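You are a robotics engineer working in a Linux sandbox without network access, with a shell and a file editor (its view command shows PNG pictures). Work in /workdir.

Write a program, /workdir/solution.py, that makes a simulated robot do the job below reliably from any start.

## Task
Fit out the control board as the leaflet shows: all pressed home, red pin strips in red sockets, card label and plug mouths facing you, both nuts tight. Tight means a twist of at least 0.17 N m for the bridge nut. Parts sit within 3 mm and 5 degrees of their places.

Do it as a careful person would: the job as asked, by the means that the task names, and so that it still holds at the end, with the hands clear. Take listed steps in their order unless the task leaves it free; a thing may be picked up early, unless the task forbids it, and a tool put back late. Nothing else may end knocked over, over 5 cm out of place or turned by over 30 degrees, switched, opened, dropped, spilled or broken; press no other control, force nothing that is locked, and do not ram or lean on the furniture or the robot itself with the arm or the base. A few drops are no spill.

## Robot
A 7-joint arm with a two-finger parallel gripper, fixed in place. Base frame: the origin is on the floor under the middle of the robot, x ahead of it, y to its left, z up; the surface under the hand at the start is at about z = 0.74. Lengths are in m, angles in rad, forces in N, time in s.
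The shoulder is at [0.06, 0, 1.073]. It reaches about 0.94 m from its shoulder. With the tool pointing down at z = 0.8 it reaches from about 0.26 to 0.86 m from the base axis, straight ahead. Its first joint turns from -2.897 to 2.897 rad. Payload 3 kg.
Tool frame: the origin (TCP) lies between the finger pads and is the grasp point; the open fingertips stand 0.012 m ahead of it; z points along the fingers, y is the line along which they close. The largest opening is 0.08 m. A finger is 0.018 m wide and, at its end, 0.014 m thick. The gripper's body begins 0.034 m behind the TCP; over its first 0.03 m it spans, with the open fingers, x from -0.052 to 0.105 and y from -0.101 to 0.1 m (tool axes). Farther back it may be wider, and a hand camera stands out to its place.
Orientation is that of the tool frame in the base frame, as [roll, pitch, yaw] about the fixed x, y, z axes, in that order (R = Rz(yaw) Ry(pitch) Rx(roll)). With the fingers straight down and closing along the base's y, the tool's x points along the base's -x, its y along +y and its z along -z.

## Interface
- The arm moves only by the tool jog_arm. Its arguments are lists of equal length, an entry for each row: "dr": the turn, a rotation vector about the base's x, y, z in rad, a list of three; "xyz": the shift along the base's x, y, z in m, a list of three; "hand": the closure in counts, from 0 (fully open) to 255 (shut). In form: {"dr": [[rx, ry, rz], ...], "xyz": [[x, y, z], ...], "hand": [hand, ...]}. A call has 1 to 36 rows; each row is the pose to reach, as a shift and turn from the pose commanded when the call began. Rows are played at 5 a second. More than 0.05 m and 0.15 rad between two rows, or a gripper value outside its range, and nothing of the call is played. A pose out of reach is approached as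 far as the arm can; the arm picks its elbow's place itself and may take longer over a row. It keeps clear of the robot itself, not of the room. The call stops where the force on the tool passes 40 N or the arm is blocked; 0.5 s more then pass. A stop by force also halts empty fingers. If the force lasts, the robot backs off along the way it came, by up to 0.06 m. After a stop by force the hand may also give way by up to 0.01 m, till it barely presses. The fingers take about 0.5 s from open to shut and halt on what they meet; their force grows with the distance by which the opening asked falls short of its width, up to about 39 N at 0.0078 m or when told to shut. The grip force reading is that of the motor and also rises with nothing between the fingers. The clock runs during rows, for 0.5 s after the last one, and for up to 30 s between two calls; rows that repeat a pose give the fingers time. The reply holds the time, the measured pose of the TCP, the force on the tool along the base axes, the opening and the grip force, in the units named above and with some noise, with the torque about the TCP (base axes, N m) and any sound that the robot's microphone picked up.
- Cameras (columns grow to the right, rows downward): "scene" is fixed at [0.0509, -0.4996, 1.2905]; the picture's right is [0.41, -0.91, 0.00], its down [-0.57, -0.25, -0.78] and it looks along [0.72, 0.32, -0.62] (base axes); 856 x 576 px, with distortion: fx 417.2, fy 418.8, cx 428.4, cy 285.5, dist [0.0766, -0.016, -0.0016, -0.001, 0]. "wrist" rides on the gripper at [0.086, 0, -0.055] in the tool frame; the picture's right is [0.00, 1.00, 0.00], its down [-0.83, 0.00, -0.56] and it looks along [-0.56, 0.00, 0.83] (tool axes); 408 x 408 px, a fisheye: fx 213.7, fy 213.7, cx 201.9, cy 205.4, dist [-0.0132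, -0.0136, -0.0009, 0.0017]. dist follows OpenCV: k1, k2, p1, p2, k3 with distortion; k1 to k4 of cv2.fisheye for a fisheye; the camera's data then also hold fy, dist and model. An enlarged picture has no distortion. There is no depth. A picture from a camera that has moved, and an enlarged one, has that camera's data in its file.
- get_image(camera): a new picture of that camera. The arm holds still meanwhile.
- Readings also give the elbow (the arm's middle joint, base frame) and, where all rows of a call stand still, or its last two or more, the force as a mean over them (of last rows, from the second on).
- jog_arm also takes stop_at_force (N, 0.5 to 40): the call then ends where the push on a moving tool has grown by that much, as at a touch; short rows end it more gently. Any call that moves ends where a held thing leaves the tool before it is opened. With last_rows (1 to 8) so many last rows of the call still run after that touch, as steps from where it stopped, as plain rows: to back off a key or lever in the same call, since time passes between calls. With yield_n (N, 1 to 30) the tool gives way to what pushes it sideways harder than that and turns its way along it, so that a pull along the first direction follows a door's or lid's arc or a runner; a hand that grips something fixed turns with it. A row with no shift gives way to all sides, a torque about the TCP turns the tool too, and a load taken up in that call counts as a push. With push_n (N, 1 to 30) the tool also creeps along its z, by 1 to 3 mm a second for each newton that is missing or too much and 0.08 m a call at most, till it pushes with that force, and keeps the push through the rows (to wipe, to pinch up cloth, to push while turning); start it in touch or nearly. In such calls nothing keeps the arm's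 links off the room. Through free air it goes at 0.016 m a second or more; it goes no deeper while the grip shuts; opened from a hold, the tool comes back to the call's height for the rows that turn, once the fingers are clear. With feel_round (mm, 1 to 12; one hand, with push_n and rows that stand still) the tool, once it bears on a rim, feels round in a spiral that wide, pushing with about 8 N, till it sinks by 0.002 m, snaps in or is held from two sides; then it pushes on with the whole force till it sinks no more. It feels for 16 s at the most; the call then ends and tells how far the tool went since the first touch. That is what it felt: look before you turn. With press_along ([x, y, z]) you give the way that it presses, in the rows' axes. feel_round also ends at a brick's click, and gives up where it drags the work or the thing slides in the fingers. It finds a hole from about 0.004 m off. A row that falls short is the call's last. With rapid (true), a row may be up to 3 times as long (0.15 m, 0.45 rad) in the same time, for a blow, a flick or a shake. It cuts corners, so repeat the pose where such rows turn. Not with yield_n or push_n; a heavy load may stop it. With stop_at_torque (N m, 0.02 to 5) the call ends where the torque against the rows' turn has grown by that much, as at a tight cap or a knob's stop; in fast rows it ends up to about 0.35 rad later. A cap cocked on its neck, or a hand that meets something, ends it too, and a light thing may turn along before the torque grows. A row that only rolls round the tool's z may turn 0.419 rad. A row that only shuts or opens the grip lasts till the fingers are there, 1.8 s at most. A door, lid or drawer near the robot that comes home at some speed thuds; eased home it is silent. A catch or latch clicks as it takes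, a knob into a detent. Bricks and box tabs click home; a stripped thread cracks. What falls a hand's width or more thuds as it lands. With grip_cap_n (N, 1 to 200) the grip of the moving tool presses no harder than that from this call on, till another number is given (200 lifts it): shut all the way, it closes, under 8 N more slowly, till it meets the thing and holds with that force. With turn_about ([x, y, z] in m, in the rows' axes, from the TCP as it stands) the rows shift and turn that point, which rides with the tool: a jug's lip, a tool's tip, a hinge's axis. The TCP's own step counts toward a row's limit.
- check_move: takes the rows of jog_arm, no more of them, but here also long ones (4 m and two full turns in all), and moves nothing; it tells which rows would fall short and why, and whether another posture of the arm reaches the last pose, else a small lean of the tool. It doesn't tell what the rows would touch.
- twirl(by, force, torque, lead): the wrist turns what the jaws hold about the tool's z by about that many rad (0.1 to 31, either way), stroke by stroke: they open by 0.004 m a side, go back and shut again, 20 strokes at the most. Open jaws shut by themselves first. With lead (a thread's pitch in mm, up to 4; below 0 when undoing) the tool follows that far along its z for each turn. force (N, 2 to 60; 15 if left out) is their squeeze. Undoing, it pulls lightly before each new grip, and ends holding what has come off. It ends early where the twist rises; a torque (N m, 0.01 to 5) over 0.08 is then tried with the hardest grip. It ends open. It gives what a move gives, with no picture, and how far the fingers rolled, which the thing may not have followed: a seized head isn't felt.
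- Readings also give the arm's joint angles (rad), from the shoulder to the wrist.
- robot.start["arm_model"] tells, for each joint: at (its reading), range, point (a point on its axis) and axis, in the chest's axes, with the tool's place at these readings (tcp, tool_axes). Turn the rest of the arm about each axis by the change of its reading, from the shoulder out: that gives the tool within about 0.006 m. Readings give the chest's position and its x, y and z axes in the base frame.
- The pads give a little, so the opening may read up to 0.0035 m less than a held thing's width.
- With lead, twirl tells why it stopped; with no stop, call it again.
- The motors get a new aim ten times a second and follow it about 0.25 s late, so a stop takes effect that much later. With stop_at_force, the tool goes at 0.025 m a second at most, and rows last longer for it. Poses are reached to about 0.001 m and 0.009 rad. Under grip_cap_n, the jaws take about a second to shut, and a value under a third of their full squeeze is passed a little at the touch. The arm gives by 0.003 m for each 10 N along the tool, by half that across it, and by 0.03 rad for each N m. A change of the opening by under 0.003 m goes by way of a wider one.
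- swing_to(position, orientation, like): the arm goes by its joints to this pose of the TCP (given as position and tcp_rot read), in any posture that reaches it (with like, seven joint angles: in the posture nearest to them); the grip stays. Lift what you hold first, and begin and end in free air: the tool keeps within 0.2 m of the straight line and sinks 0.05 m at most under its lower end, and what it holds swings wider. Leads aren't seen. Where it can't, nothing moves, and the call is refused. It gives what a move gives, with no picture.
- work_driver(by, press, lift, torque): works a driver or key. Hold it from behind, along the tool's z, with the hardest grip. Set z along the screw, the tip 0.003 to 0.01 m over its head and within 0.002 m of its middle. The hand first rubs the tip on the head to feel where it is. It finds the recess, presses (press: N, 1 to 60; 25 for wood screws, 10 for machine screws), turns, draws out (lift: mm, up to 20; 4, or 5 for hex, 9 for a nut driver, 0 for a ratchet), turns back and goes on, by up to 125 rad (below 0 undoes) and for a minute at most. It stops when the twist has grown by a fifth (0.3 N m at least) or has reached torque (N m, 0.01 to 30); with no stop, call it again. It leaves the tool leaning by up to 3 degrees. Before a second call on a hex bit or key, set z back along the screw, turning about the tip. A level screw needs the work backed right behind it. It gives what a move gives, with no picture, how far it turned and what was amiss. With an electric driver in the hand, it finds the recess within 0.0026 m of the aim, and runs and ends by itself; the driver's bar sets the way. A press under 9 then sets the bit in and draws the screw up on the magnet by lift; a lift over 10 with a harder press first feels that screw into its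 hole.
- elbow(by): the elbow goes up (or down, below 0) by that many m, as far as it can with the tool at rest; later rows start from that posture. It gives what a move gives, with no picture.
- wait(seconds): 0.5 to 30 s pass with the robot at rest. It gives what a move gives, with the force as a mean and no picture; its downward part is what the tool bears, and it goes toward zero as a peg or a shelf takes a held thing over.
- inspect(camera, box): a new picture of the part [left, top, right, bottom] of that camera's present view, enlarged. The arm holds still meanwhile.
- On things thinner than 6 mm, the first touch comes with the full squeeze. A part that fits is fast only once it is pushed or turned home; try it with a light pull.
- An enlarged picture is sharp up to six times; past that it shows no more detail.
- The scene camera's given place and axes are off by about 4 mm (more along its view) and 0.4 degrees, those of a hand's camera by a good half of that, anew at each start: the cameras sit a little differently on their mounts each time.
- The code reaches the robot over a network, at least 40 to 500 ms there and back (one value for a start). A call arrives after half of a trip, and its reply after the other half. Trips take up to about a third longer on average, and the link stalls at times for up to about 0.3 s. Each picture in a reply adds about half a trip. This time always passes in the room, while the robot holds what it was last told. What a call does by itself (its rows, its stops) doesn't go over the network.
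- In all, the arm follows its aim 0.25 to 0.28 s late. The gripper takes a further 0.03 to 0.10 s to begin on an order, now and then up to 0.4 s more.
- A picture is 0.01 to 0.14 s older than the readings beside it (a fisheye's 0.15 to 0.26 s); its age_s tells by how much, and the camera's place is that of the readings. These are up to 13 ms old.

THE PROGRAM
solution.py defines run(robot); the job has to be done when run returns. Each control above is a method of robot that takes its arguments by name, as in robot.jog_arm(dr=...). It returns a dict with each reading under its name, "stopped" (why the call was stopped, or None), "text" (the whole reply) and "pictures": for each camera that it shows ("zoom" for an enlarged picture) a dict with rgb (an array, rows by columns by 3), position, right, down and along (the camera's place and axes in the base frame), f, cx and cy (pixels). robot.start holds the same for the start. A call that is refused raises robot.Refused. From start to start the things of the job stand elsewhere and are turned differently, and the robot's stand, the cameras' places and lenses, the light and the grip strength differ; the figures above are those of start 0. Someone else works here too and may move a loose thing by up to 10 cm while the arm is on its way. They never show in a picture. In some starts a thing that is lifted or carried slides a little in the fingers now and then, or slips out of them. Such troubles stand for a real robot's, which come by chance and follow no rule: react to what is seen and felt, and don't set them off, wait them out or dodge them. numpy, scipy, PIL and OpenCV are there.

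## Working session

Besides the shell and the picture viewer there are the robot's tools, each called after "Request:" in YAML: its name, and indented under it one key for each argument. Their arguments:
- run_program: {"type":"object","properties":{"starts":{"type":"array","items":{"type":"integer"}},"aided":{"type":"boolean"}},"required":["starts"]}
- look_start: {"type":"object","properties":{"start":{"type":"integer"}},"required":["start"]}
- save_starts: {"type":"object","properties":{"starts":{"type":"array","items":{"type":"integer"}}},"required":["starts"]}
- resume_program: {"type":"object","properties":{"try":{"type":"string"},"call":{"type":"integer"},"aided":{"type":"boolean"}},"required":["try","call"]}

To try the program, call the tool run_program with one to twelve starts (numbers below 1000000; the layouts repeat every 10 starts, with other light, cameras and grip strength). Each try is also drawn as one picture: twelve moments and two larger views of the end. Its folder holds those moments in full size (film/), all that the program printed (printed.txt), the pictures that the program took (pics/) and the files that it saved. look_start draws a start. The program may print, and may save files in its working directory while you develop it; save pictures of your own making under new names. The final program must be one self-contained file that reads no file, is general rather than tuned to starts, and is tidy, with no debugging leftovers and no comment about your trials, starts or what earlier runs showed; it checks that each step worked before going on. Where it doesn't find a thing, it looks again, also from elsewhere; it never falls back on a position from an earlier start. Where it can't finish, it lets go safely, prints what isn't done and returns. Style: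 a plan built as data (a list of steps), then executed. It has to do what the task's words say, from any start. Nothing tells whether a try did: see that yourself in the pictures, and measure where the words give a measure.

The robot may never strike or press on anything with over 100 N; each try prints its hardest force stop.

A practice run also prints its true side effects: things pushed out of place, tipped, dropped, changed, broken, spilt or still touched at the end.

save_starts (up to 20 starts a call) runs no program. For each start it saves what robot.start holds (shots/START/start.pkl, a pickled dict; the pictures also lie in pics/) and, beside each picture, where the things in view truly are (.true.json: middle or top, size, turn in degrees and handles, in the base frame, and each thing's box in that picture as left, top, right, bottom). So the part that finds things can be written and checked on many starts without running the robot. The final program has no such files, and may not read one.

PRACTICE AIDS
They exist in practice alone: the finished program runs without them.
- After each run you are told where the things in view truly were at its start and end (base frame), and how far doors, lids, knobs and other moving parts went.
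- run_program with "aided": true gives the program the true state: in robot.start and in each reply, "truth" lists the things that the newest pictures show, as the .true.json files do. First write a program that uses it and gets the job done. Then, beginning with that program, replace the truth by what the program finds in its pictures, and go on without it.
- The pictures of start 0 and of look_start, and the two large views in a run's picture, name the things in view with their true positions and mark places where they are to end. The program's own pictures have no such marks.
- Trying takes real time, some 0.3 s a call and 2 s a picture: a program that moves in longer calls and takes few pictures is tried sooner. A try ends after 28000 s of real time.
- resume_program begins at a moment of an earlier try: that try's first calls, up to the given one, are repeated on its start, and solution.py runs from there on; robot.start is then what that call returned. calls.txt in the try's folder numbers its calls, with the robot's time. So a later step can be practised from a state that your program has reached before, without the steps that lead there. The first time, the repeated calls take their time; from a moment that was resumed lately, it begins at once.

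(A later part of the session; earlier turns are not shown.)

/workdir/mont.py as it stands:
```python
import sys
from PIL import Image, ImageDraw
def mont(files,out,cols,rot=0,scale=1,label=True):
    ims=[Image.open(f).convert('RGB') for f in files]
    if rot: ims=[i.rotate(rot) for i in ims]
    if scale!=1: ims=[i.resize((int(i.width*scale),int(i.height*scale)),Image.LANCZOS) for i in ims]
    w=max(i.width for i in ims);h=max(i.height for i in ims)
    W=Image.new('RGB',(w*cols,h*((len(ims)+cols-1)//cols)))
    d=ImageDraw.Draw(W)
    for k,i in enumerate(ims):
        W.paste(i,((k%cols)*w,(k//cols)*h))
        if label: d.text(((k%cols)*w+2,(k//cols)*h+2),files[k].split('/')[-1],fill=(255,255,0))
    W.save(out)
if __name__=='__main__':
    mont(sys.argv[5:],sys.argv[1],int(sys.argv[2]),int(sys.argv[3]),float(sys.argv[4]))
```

Request:
run_program:
  starts: [0]
  aided: true

```text
start 0: the program ran to its end; ended at 511 s after 103 calls; force stops 0; side effects: none; picture: runs/016_start0/film.png
truly, at the start (base frame, m): control board middle [0.656, 0.012, 0.77], turned -86.0 degrees; fan bridge middle [0.581, 0.283, 0.761], turned -90.0 degrees; blue stepper driver middle [0.41, 0.199, 0.751], turned -41.0 degrees; blue stepper driver middle [0.881, 0.336, 0.751], turned 78.0 degrees; blue stepper driver middle [0.473, 0.019, 0.751], turned 152.0 degrees; blue stepper driver middle [0.634, 0.207, 0.755], turned 162.0 degrees; gold stepper driver middle [0.433, 0.237, 0.751], turned 89.0 degrees; gold stepper driver middle [0.865, 0.287, 0.751], turned -120.0 degrees; red fuse middle [0.48, -0.031, 0.742], turned 152.0 degrees; blue fuse middle [0.734, -0.468, 0.742], turned -102.0 degrees; yellow fuse middle [0.723, -0.147, 0.742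], turned 52.0 degrees; terminal plug middle [0.549, -0.486, 0.751], turned 134.0 degrees; terminal plug middle [0.851, -0.255, 0.751], turned 130.0 degrees; terminal plug middle [0.556, -0.205, 0.755], turned 89.0 degrees; plug-in relay middle [0.441, -0.206, 0.755], turned 69.0 degrees; radio module middle [0.523, 0.099, 0.748], turned -159.0 degrees
truly, at the end (base frame, m): control board middle [0.654, 0.011, 0.77], turned -86.0 degrees; fan bridge middle [0.694, 0.014, 0.79], turned -87.0 degrees; blue stepper driver middle [0.41, 0.199, 0.751], turned -41.0 degrees; blue stepper driver middle [0.881, 0.336, 0.751], turned 78.0 degrees; blue stepper driver middle [0.473, 0.019, 0.751], turned 152.0 degrees; blue stepper driver middle [0.634, 0.207, 0.755], turned 162.0 degrees; gold stepper driver middle [0.433, 0.237, 0.751], turned 89.0 degrees; gold stepper driver middle [0.865, 0.287, 0.751], turned -120.0 degrees; red fuse middle [0.48, -0.031, 0.742], turned 152.0 degrees; blue fuse middle [0.734, -0.468, 0.742], turned -102.0 degrees; yellow fuse middle [0.723, -0.147, 0.742], turned 52.0 degrees; terminal plug middle [0.549, -0.486, 0.751], turned 134.0 degrees; terminal plug middle [0.851, -0.255, 0.751], turned 130.0 degrees; terminal plug middle [0.556, -0.205, 0.755], turned 89.0 degrees; plug-in relay middle [0.441, -0.206, 0.755], turned 69.0 degrees; radio module middle [0.523, 0.099, 0.748], turned -159.0 degrees
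 0.18, 0.29] o 0.0221 39.1  
    [-0.06, -0.19, -0.01] 1.42 {} None
twist 270.6 [ 0.7006 -0.092   0.8081] F [-0.02, -0.06, 0.24] o 0.0221 38.6  
    [0.03, 0.14, 0.18] 1.43 {} None
twist 272.2 [ 0.7006 -0.0919  0.8081] F [-0.1, -0.35, 0.43] o 0.0221 38.9  
    [-0.06, -0.17, 0.1] 1.45 {} None
twist 273.8 [ 0.7006 -0.0919  0.8081] F [0.07, -0.67, 0.31] o 0.0221 39.0  
    [0.06, 0.12, 0.21] 1.47 {} None
twist 275.4 [ 0.7006 -0.0919  0.8081] F [0.28, 0.18, 0.54] o 0.0221 39.1  
    [-0.05, 0.0, 0.15] 1.48 {} None
twist 276.9 [ 0.7006 -0.0919  0.8081] F [0.51, -0.01, 0.77] o 0.0221 38.9  
    [0.01, -0.04, 0.14] 1.5 {} None
nut1 shut 301.2 [ 0.5339 -0.1103  0.7572] F [-0.11, -0.09, 0.1] o 0.023 38.7  
lifted 302.8 [ 0.5337 -0.1107  0.7877] F [0.2, -0.6, -0.6] o 0.023 39.5  
up 305.5 [ 0.5346 -0.1107  0.8978] F [0.29, 0.13, 0.14] o 0.023 39.2  
nut1_held shift [-0.13  0.81 -0.32] turn [-0.  -0.1  0. ]
push 51.5 319.3 [0.6882 0.1199 0.8082] F [-0.47, -0.11, 1.33] o 0.023 38.9  
    [0.03, 0.0, 0.02] 0.15 {} None
twirl 49.8 381.7 [0.6873 0.1202 0.8065] F [0.25, -0.01, 0.3] o 0.037 0.1  
    [-0.02, 0.01, 0.02] 1.99 {'fingers rolled': 17.802, 'strokes': 7} None
twirl 47.2 451.3 [0.687  0.1202 0.8039] F [-0.18, -0.06, 0.05] o 0.036 0.0  
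    [0.03, 0.01, 0.01] 2.0 {'fingers rolled': 18.85, 'strokes': 7} None
twirl 48.0 492.9 [0.6871 0.1197 0.8047] F [-0.08, 0.05, 0.04] o 0.0368 0.1 the twist at the wrist rose to the torqu 
    [0.02, -0.01, 0.01] 0.4 {'fingers rolled': 4.276, 'strokes': 5} the twist at the wrist rose to the torque asked for
shut 494.6 [0.6871 0.1198 0.8047] F [-0.06, 0.37, 0.21] o 0.0227 38.7  
    [0.16, -0.11, 0.06] 0.4 {} None
twist 496.2 [0.6871 0.1198 0.8047] F [0.02, -0.27, 0.9] o 0.0227 38.9  
    [0.07, -0.08, 0.28] 0.41 {} None
twist 497.8 [0.6871 0.1198 0.8047] F [0.13, -0.42, 0.48] o 0.0227 38.4  
    [-0.15, 0.05, 0.23] 0.43 {} None
twist 499.4 [0.687  0.1198 0.8047] F [-0.24, -0.67, 0.16] o 0.0227 38.9  
    [0.07, -0.08, 0.16] 0.45 {} None
twist 500.9 [0.687  0.1199 0.8047] F [-0.25, -0.35, 0.2] o 0.0228 39.0  
    [0.14, -0.13, 0.25] 0.47 {} None
twist 502.5 [0.687  0.1199 0.8047] F [-0.2, -0.1, 0.43] o 0.0228 38.7  
    [-0.02, -0.01, 0.12] 0.48 {} None
[{'name': 'control board', 'centre': [0.654, 0.011, 0.77], 'size': [0.25, 0.156, 0.06], 'yaw': -86.0, 'tilt': 0, 'foot_top_z': [0.74, 0.8]}, {'name': 'fan bridge', 'centre': [0.694, 0.014, 0.79], 'size': [0.232, 0.044, 0.014], 'yaw': -87.0, 'tilt': 0, 'foot_top_z': [0.783, 0.797]}]
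```

```bash
cd /workdir && cut -c1-170 runs/016_start0/printed.txt | head -32; python3 mont.py /tmp/a.png 5 180 0.75 runs/016_start0/{bheld,bover,bnear,bfar,nut0_after}.png;  python3 mont.py /tmp/b.png 3 0 0.6 runs/016_start0/*_scene.png
```

```text
shut 8.7 [0.5807 0.283  0.7617] F [-0.11, 0.05, 0.09] o 0.0434 38.7  
up 10.3 [0.5806 0.283  0.7918] F [0.1, -0.6, -1.1] o 0.0434 38.9  
up 11.9 [0.5806 0.2823 0.8221] F [1.1, 0.6, -1.0] o 0.0434 39.1  
up 13.5 [0.5809 0.2824 0.8523] F [-0.3, 0.3, -1.0] o 0.0434 38.7  
up 15.1 [0.5808 0.2824 0.8827] F [-0.5, -0.3, -1.0] o 0.0434 38.2  
push 43.6 30.9 [0.695  0.0148 0.7908] F [0.09, -0.09, -0.74] o 0.0434 38.8  
push 43.5 34.1 [0.6948 0.0147 0.7907] F [-0.63, -0.16, 3.53] o 0.0434 39.0  
[('fan bridge', [0.695, 0.015, 0.79], -87.0, 0, [0.783, 0.797])]
nut0 shut 58.1 [ 0.4855 -0.2199  0.7582] F [-0.07, 0.08, -0.01] o 0.0227 39.1  
lifted 59.7 [ 0.4856 -0.2197  0.7877] F [-0.3, -0.3, 0.4] o 0.0227 39.0  
up 62.4 [ 0.4853 -0.2196  0.8976] F [0.01, -0.27, -0.31] o 0.0227 38.6  
nut0_held shift [ 0.29 -0.91 -0.11] turn [ 0.  -0.1 -0. ]
push 51.8 74.8 [ 0.7018 -0.0917  0.8095] F [-0.65, 0.09, 1.32] o 0.0227 38.8  
    [0.0, 0.07, 0.03] -0.21 {} None
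twirl 50.3 137.1 [ 0.7017 -0.0919  0.808 ] F [-0.01, 0.04, -0.03] o 0.0368 0.1  
    [-0.03, -0.02, -0.02] 1.95 {'fingers rolled': 18.151, 'strokes': 7} None
twirl 49.8 206.8 [ 0.7011 -0.0919  0.8075] F [-0.16, -0.08, 0.01] o 0.0359 0.0  
    [0.01, -0.02, 0.01] 1.96 {'fingers rolled': 18.85, 'strokes': 7} None
twirl 50.4 267.3 [ 0.7007 -0.092   0.8081] F [-0.07, 0.03, 0.04] o 0.0364 0.1 the twist at the wrist rose to the torqu 
    [-0.01, 0.02, -0.01] 1.42 {'fingers rolled': 11.886, 'strokes': 6} the twist at the wrist rose to the torque asked for
shut 269.1 [ 0.7006 -0.092   0.8081] F [-0.45, 0.18, 0.29] o 0.0221 39.1  
    [-0.06, -0.19, -0.01] 1.42 {} None
twist 270.6 [ 0.7006 -0.092   0.8081] F [-0.02, -0.06, 0.24] o 0.0221 38.6  
    [0.03, 0.14, 0.18] 1.43 {} None
twist 272.2 [ 0.7006 -0.0919  0.8081] F [-0.1, -0.35, 0.43] o 0.0221 38.9  
    [-0.06, -0.17, 0.1] 1.45 {} None
twist 273.8 [ 0.7006 -0.0919  0.8081] F [0.07, -0.67, 0.31] o 0.0221 39.0  
    [0.06, 0.12, 0.21] 1.47 {} None
twist 275.4 [ 0.7006 -0.0919  0.8081] F [0.28, 0.18, 0.54] o 0.0221 39.1  
    [-0.05, 0.0, 0.15] 1.48 {} None
twist 276.9 [ 0.7006 -0.0919  0.8081] F [0.51, -0.01, 0.77] o 0.0221 38.9  
    [0.01, -0.04, 0.14] 1.5 {} None
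```

```bash
cd /workdir && ls && cat src/10_geometry.py src/20_models.py src/30_view.py
```

```text
ba.py
ba7.py
cal0.npy
cal0f.npy
dims.py
err0.npy
err0b.npy
exp1.py
exp2.py
exp2b.py
exp2c.py
fitparts.py
kin.py
lib0.py
meas.py
mont.py
pics
runs
shots
solution.py
src
start0
import itertools
from dataclasses import dataclass, field

import cv2
import numpy as np
from scipy.spatial.transform import Rotation

MM = 0.001
UP = np.array([0.0, 0.0, 1.0])


# ---------------------------------------------------------------- rigid motions

def pose(R=None, p=(0, 0, 0)):
    T = np.eye(4)
    T[:3, 3] = p
    if R is not None:
        T[:3, :3] = R
    return T


def turn(axis, degrees):
    return Rotation.from_euler(axis, degrees, degrees=True).as_matrix()


def inverse(T):
    return pose(T[:3, :3].T, -T[:3, :3].T @ T[:3, 3])


def apply(T, points):
    return np.asarray(points) @ T[:3, :3].T + T[:3, 3]


def shifted(T, by):
    return pose(T[:3, :3], T[:3, 3] + by)


def unit(v):
    return v / (np.linalg.norm(v, axis=-1, keepdims=True) + 1e-12)


def rotvec(R):
    return Rotation.from_matrix(R).as_rotvec()


def rotmat(v):
    return Rotation.from_rotvec(v).as_matrix()


def degrees_between(a, b):
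    return np.degrees(np.arccos(np.clip(unit(a) @ unit(b), -1, 1)))


def heading(v):
    return np.degrees(np.arctan2(v[1], v[0]))


def levelled(T):
    """The same pose with its z axis set upright by the least turn."""
    axis = np.cross(T[:3, 2], UP)
    return pose(rotmat(unit(axis) * np.radians(degrees_between(T[:3, 2], UP))) @ T[:3, :3], T[:3, 3])


# ---------------------------------------------------------------- shapes

@dataclass
class Solid:
    """A box or an upright cylinder; flat ones are prints."""
    colour: str
    lo: np.ndarray
    hi: np.ndarray
    bevel: float = 0.0
    round: bool = False


def box(colour, x, y, wide, deep, z0, z1, bevel=0.0):
    return Solid(colour, np.array([x - wide / 2, y - deep / 2, z0]) * MM,
                 np.array([x + wide / 2, y + deep / 2, z1]) * MM, bevel * MM)


def disc(colour, x, y, diameter, z0, z1):
    solid = box(colour, x, y, diameter, diameter, z0, z1)
    solid.round = True
    return solid


def spaced(a, b, step):
    n = max(1, round((b - a) / step))
    return a + (np.arange(n) + 0.5) * (b - a) / n


def box_edges(solid, step):
    """Rows of: point on the bevel's axis, tangent, and the normals of the two faces that meet there."""
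    lo, hi, eye = solid.lo + solid.bevel, solid.hi - solid.bevel, np.eye(3)
    for a in range(3):
        b, c = (a + 1) % 3, (a + 2) % 3
        if hi[a] - lo[a] < 0.9 * MM:
            continue
        for sb, sc, t in itertools.product((-1, 1), (-1, 1), spaced(lo[a], hi[a], step)):
            p = np.where(eye[b] * sb + eye[c] * sc > 0, hi, lo)
            p[a] = t
            yield p, eye[a], eye[b] * sb, eye[c] * sc


def disc_edges(solid, step):
    middle, radius = (solid.lo + solid.hi) / 2, (solid.hi[0] - solid.lo[0]) / 2
    n = int(np.clip(2 * np.pi * radius / step, 16, 48))
    ring = lambda k: np.array([np.cos(2 * np.pi * k / n), np.sin(2 * np.pi * k / n), 0])
    for k in range(n):
        rim = middle * [1, 1, 0] + radius * ring(k)
        yield rim + UP * solid.hi[2], np.cross(UP, ring(k)), ring(k), UP
        if solid.hi[2] - solid.lo[2] > 0.9 * MM:
            yield rim + UP * solid.lo[2], np.cross(UP, ring(k)), ring(k), -UP
            for z in spaced(solid.lo[2], solid.hi[2], step):
                yield rim + UP * z, UP, ring(k - 0.5), ring(k + 0.5)


def surface(solid, step):
    """Rows of: point on the surface, normal."""
    middle, half = (solid.lo + solid.hi) / 2, (solid.hi - solid.lo) / 2
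    for a, side in itertools.product(range(3), (-1, 1)):
        b, c = (a + 1) % 3, (a + 2) % 3
        if min(half[b], half[c]) < 0.5 * MM:
            continue
        for u, v in itertools.product(spaced(-half[b], half[b], step), spaced(-half[c], half[c], step)):
            d, normal = np.zeros(3), np.eye(3)[a] * side
            d[[a, b, c]] = side * half[a], u, v
            if solid.round and a < 2:
                normal = unit(d * [1, 1, 0])
                d = normal * half[0] + UP * d[2]
            if not solid.round or np.hypot(d[0], d[1]) <= half[0] * 1.001:
                yield middle + d, normal


def blocked(points, eye, lo, hi):
    """Which points are hidden from the eye by one of the boxes lo..hi."""
    if not len(points):
        return np.zeros(0, bool)
    ray = eye - points
    rate = (1 / np.where(np.abs(ray) < 1e-9, 1e-9, ray)).astype(np.float32)
    start = points.astype(np.float32)
    enter, leave = np.zeros((len(points), len(lo)), np.float32), np.ones((len(points), len(lo)), np.float32)
    for k in range(3):
        a = (lo[:, k].astype(np.float32) - start[:, k, None]) * rate[:, k, None]
        b = (hi[:, k].astype(np.float32) - start[:, k, None]) * rate[:, k, None]
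        enter, leave = np.maximum(enter, np.minimum(a, b)), np.minimum(leave, np.maximum(a, b))
    return (enter < leave).any(axis=1)


class Shape:
    """Solids in one frame, with sample points on their edges and faces."""

    def __init__(self, solids, step=1.5 * MM):
        self.solids = solids
        self.lo, self.hi = np.array([s.lo for s in solids]), np.array([s.hi for s in solids])
        self.middle = (self.lo.min(0) + self.hi.max(0)) / 2
        self.size = self.hi.max(0) - self.lo.min(0)
        inset = np.array([np.r_[(s.hi - s.lo)[:2] * 0.146, 0] if s.round else np.full(3, 0.3 * s.bevel) for s in solids])
        thick = ((self.hi - self.lo) > 0.5 * MM).all(axis=1)
        self.core = (self.lo + inset + 0.05 * MM)[thick], (self.hi - inset - 0.05 * MM)[thick]
        edges = [list((disc_edges if s.round else box_edges)(s, step)) for s in solids]
        self.edge_solid = np.repeat(np.arange(len(solids)), [len(e) for e in edges])
        self.edge, self.tangent, self.normal_a, self.normal_b = np.array(sum(edges, [])).transpose(1, 0, 2)
        self.bevel = np.array([s.bevel for s in solids])[self.edge_solid, None]
        self.smooth = (self.normal_a * self.normal_b).sum(1) > 0.5
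        faces = [list(surface(s, 1.3 * step)) for s in solids]
        self.skin_colour = np.repeat([s.colour for s in solids], [len(f) for f in faces])
        self.skin, self.skin_normal = np.array(sum(faces, [])).transpose(1, 0, 2)
        self.corners = np.array([c for s in solids for c in itertools.product(*zip(s.lo, s.hi))])

    def edges_seen(self, eye, among=True):
        """Indices and places of the edge samples that show from the eye (given in the shape's frame)."""
        ray = eye - self.edge
        a, b = (self.normal_a * ray).sum(1) > 0, (self.normal_b * ray).sum(1) > 0
        index = np.flatnonzero(np.where(self.smooth, a != b, a | b) & among)
        crease = unit(self.normal_a[index] + self.normal_b[index])
        side = unit(np.cross(self.tangent[index], ray[index]))
        side *= np.sign((side * crease).sum(1))[:, None]
        points = self.edge[index] + self.bevel[index] * np.where((a != b)[index, None], side, crease)
        clear = ~blocked(points, eye, *self.core)
        return index[clear], points[clear]

    def skin_seen(self, eye):
        index = np.flatnonzero((self.skin_normal * unit(eye - self.skin)).sum(1) > 0.2)
        return index[~blocked(self.skin[index] + 0.1 * MM * self.skin_normal[index], eye, *self.core)]


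# ---------------------------------------------------------------- the kit, in mm
# A part's origin lies under its middle, level with its pins' tips. Its axes are the board's once it is
# fitted: x to the right, y to the back, z up.

SIDES = (-1, 1)


def pin_strips(row):
    strips = [box("red", 0, row, 20.25, 2.65, 6.1, 8.9), box("black", 0, -row, 20.25, 2.65, 6.1, 8.9)]
    return strips + [box("pin", 2.54 * (k - 3.5), s * row, 0.7, 0.7, 0, 6.1) for k in range(8) for s in SIDES]


def driver(colour):
    fins = [box(colour, 3.145 * k, 0, 1.4, 11.95, 12.6, 21.9) for k in range(-2, 3)]
    return [box("dark", 0, 0, 20.3, 12.5, 8.9, 10.4), box(colour, 0, 0, 13.95, 11.95, 10.4, 12.6)] + fins + pin_strips(6.35)


def fuse(colour):
    blades = [box("metal", 4.6 * s, 0, 5, 1, 0, 6.2) for s in SIDES]
    return [box(colour, 0, 0, 18.2, 4.5, 6.2, 16.5, 0.4), box(colour, 0, 0, 19.1, 5.4, 16.5, 18.4, 0.3)] + blades


def plug():
    solids = [box("green", 0, 0, 16.6, 13, 8, 23, 0.8), box("green", 0, 0, 14, 7, 0, 8, 0.5)]
    for s in SIDES:
        solids += [disc("metal", 3.8 * s, 0, 3.35, 23, 23.35), box("black", 3.8 * s, -6.55, 5, 0.1, 11.5, 17.5)]
    return solids


def relay():
    blades = [box("metal", 5 * s, 4.5 * t, 5, 0.8, 0, 7.6) for s in SIDES for t in SIDES]
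    return [box("white", 0, 0, 23, 16, 7.6, 29.6, 0.8)] + blades


def radio():
    return [box("black", 0, 0, 26, 18, 8.9, 10.4), box("metal", 0, 0, 18, 14, 10.4, 16.35, 0.4)] + pin_strips(8.9)


def card():
    return [box("blue", 0, 0, 24, 2.1, 0, 32, 0.2), box("white", 0, -1.1, 20, 0.1, 19.7, 30.2),
            box("red", 0, -1.1, 20, 0.1, 15, 19.7)]


def stick():
    return [box("purple", 0, 0, 16, 8, 7.5, 40, 1.6), box("metal", 0, 0, 9, 3, 0, 7.5)]


def nut():
    return [disc("metal", 0, 0, 23.2, 4, 13.9), disc("metal", 0, 0, 12, 0, 4), disc("black", 0, 0, 5.9, 13.9, 13.9)]


def bridge():
    solids = [box("orange", 0, 0, 232, 44, 0, 3)]
    for s in SIDES:
        solids += [box("black", 51.5 * s, 0, 40, 40, 3, 14), disc("black", 106 * s, 0, 6.5, 3, 3)]
    return solids


# ---------------------------------------------------------------- pictures and fitting

class View:
    """An undistorted picture with its camera's pose and the boxes that stand in front of it."""

    def __init__(self, picture, error, screens=()):
        self.rgb, self.screens = picture["rgb"], list(screens)
        axes = Rotation.from_matrix(np.stack([picture[k] for k in ("right", "down", "along")], 1)).as_matrix()
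        self.given = pose(axes, picture["position"]), picture["f"]
        self.centre = np.array([picture["cx"], picture["cy"]])
        self.soft = cv2.GaussianBlur(np.log(self.rgb.astype(np.float32) + 25), (0, 0), 0.8)
        self.correct(error)

    def correct(self, error):
        """Apply the camera's mounting error: turn (3), shift (3) and share of the focal length."""
        self.camera = self.given[0] @ pose(rotmat(error[:3]), error[3:6])
        self.f = self.given[1] * (1 + error[6])

    @property
    def eye(self):
        return self.camera[:3, 3]

    def pixels(self, points):
        q = (points - self.eye) @ self.camera[:3, :3]
        return q[..., :2] / np.maximum(q[..., 2:], 1e-3) * self.f + self.centre

    def rays(self, pixels):
        flat = (np.asarray(pixels, float) - self.centre) / self.f
        return unit(np.concatenate([flat, np.ones_like(flat[..., :1])], -1) @ self.camera[:3, :3].T)

    def on_plane(self, pixels, z):
        ray = self.rays(pixels)
        return self.eye + ray * ((z - self.eye[2]) / np.minimum(ray[..., 2:], -1e-3))

    def inside(self, points, border=3):
        uv = self.pixels(points)
        return ((uv > border) & (uv < np.array(self.rgb.shape[1::-1]) - 1 - border)).all(-1)

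    def shows(self, points):
        seen = self.inside(points)
        for T, lo, hi in self.screens:
            back = inverse(T)
            seen[seen] = ~blocked(apply(back, points[seen]), apply(back, self.eye), lo, hi)
        return seen

    def edge_offsets(self, uv, normal, spread):
        """How far along its normal the nearest clear edge lies from each pixel, and how clear it is."""
        t = np.linspace(-2.5 * spread, 2.5 * spread, 21)
        at = (uv[:, None] + t[:, None] * normal[:, None]).astype(np.float32)
        half = 0.6 * normal[:, None].astype(np.float32)
        step = np.linalg.norm(sample(self.soft, at + half) - sample(self.soft, at - half), axis=2)
        top = step.max(1, keepdims=True)
        weight = (step / (top + 1e-6)) ** 2 * step / (step + 0.15) * np.exp(-0.5 * (t / spread) ** 2)
        offset = weight @ t / (weight.sum(1) + 1e-9)
        return 1.3 * offset, top[:, 0] ** 2 / (top[:, 0] ** 2 + 0.06 ** 2)


def sample(image, at):
    at = np.asarray(at, np.float32)
    return cv2.remap(image, at[..., 0], at[..., 1], cv2.INTER_LINEAR, borderMode=cv2.BORDER_REPLICATE)


def outline(shape, T, view):
    """Visible edge samples: indices, world points, pixels, picture normals, pixels moved per metre."""
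    index, local = shape.edges_seen(apply(inverse(T), view.eye), view.inside(apply(T, shape.edge)))
    points = apply(T, local)
    seen = view.shows(points)
    index, points = index[seen], points[seen]
    uv = view.pixels(points)
    along = unit(view.pixels(points + 1e-4 * shape.tangent[index] @ T[:3, :3].T) - uv)
    normal = along[:, ::-1] * [-1, 1]
    depth = (points - view.eye) @ view.camera[:3, 2]
    lean = -(normal * (uv - view.centre)).sum(1) / view.f
    return index, points, uv, normal, np.c_[normal, lean] @ view.camera[:3, :3].T * (view.f / depth)[:, None]


def edge_terms(shape, T, view, spread):
    """Linearised edge errors: indices, points, pixels per metre, offsets and robust weights."""
    index, points, uv, normal, rate = outline(shape, T, view)
    if not len(index):
        return index, points, rate, np.zeros(0), np.zeros(0)
    offset, clear = view.edge_offsets(uv, normal, spread)
    return index, points, rate, offset, clear / (1 + (offset / (1.2 * spread)) ** 2)


def moved(T, about, step):
    R = rotmat(step[:3])
    return pose(R @ T[:3, :3], about + R @ (T[:3, 3] - about) + step[3:6])


def error_rates(view, points, rate):
    """How the edge offsets change with the camera's seven mounting errors."""
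    q, a = (points - view.eye) @ view.camera[:3, :3], rate @ view.camera[:3, :3]
    return np.c_[-np.cross(q, a), -a, (a * q)[:, :2].sum(1)]
```

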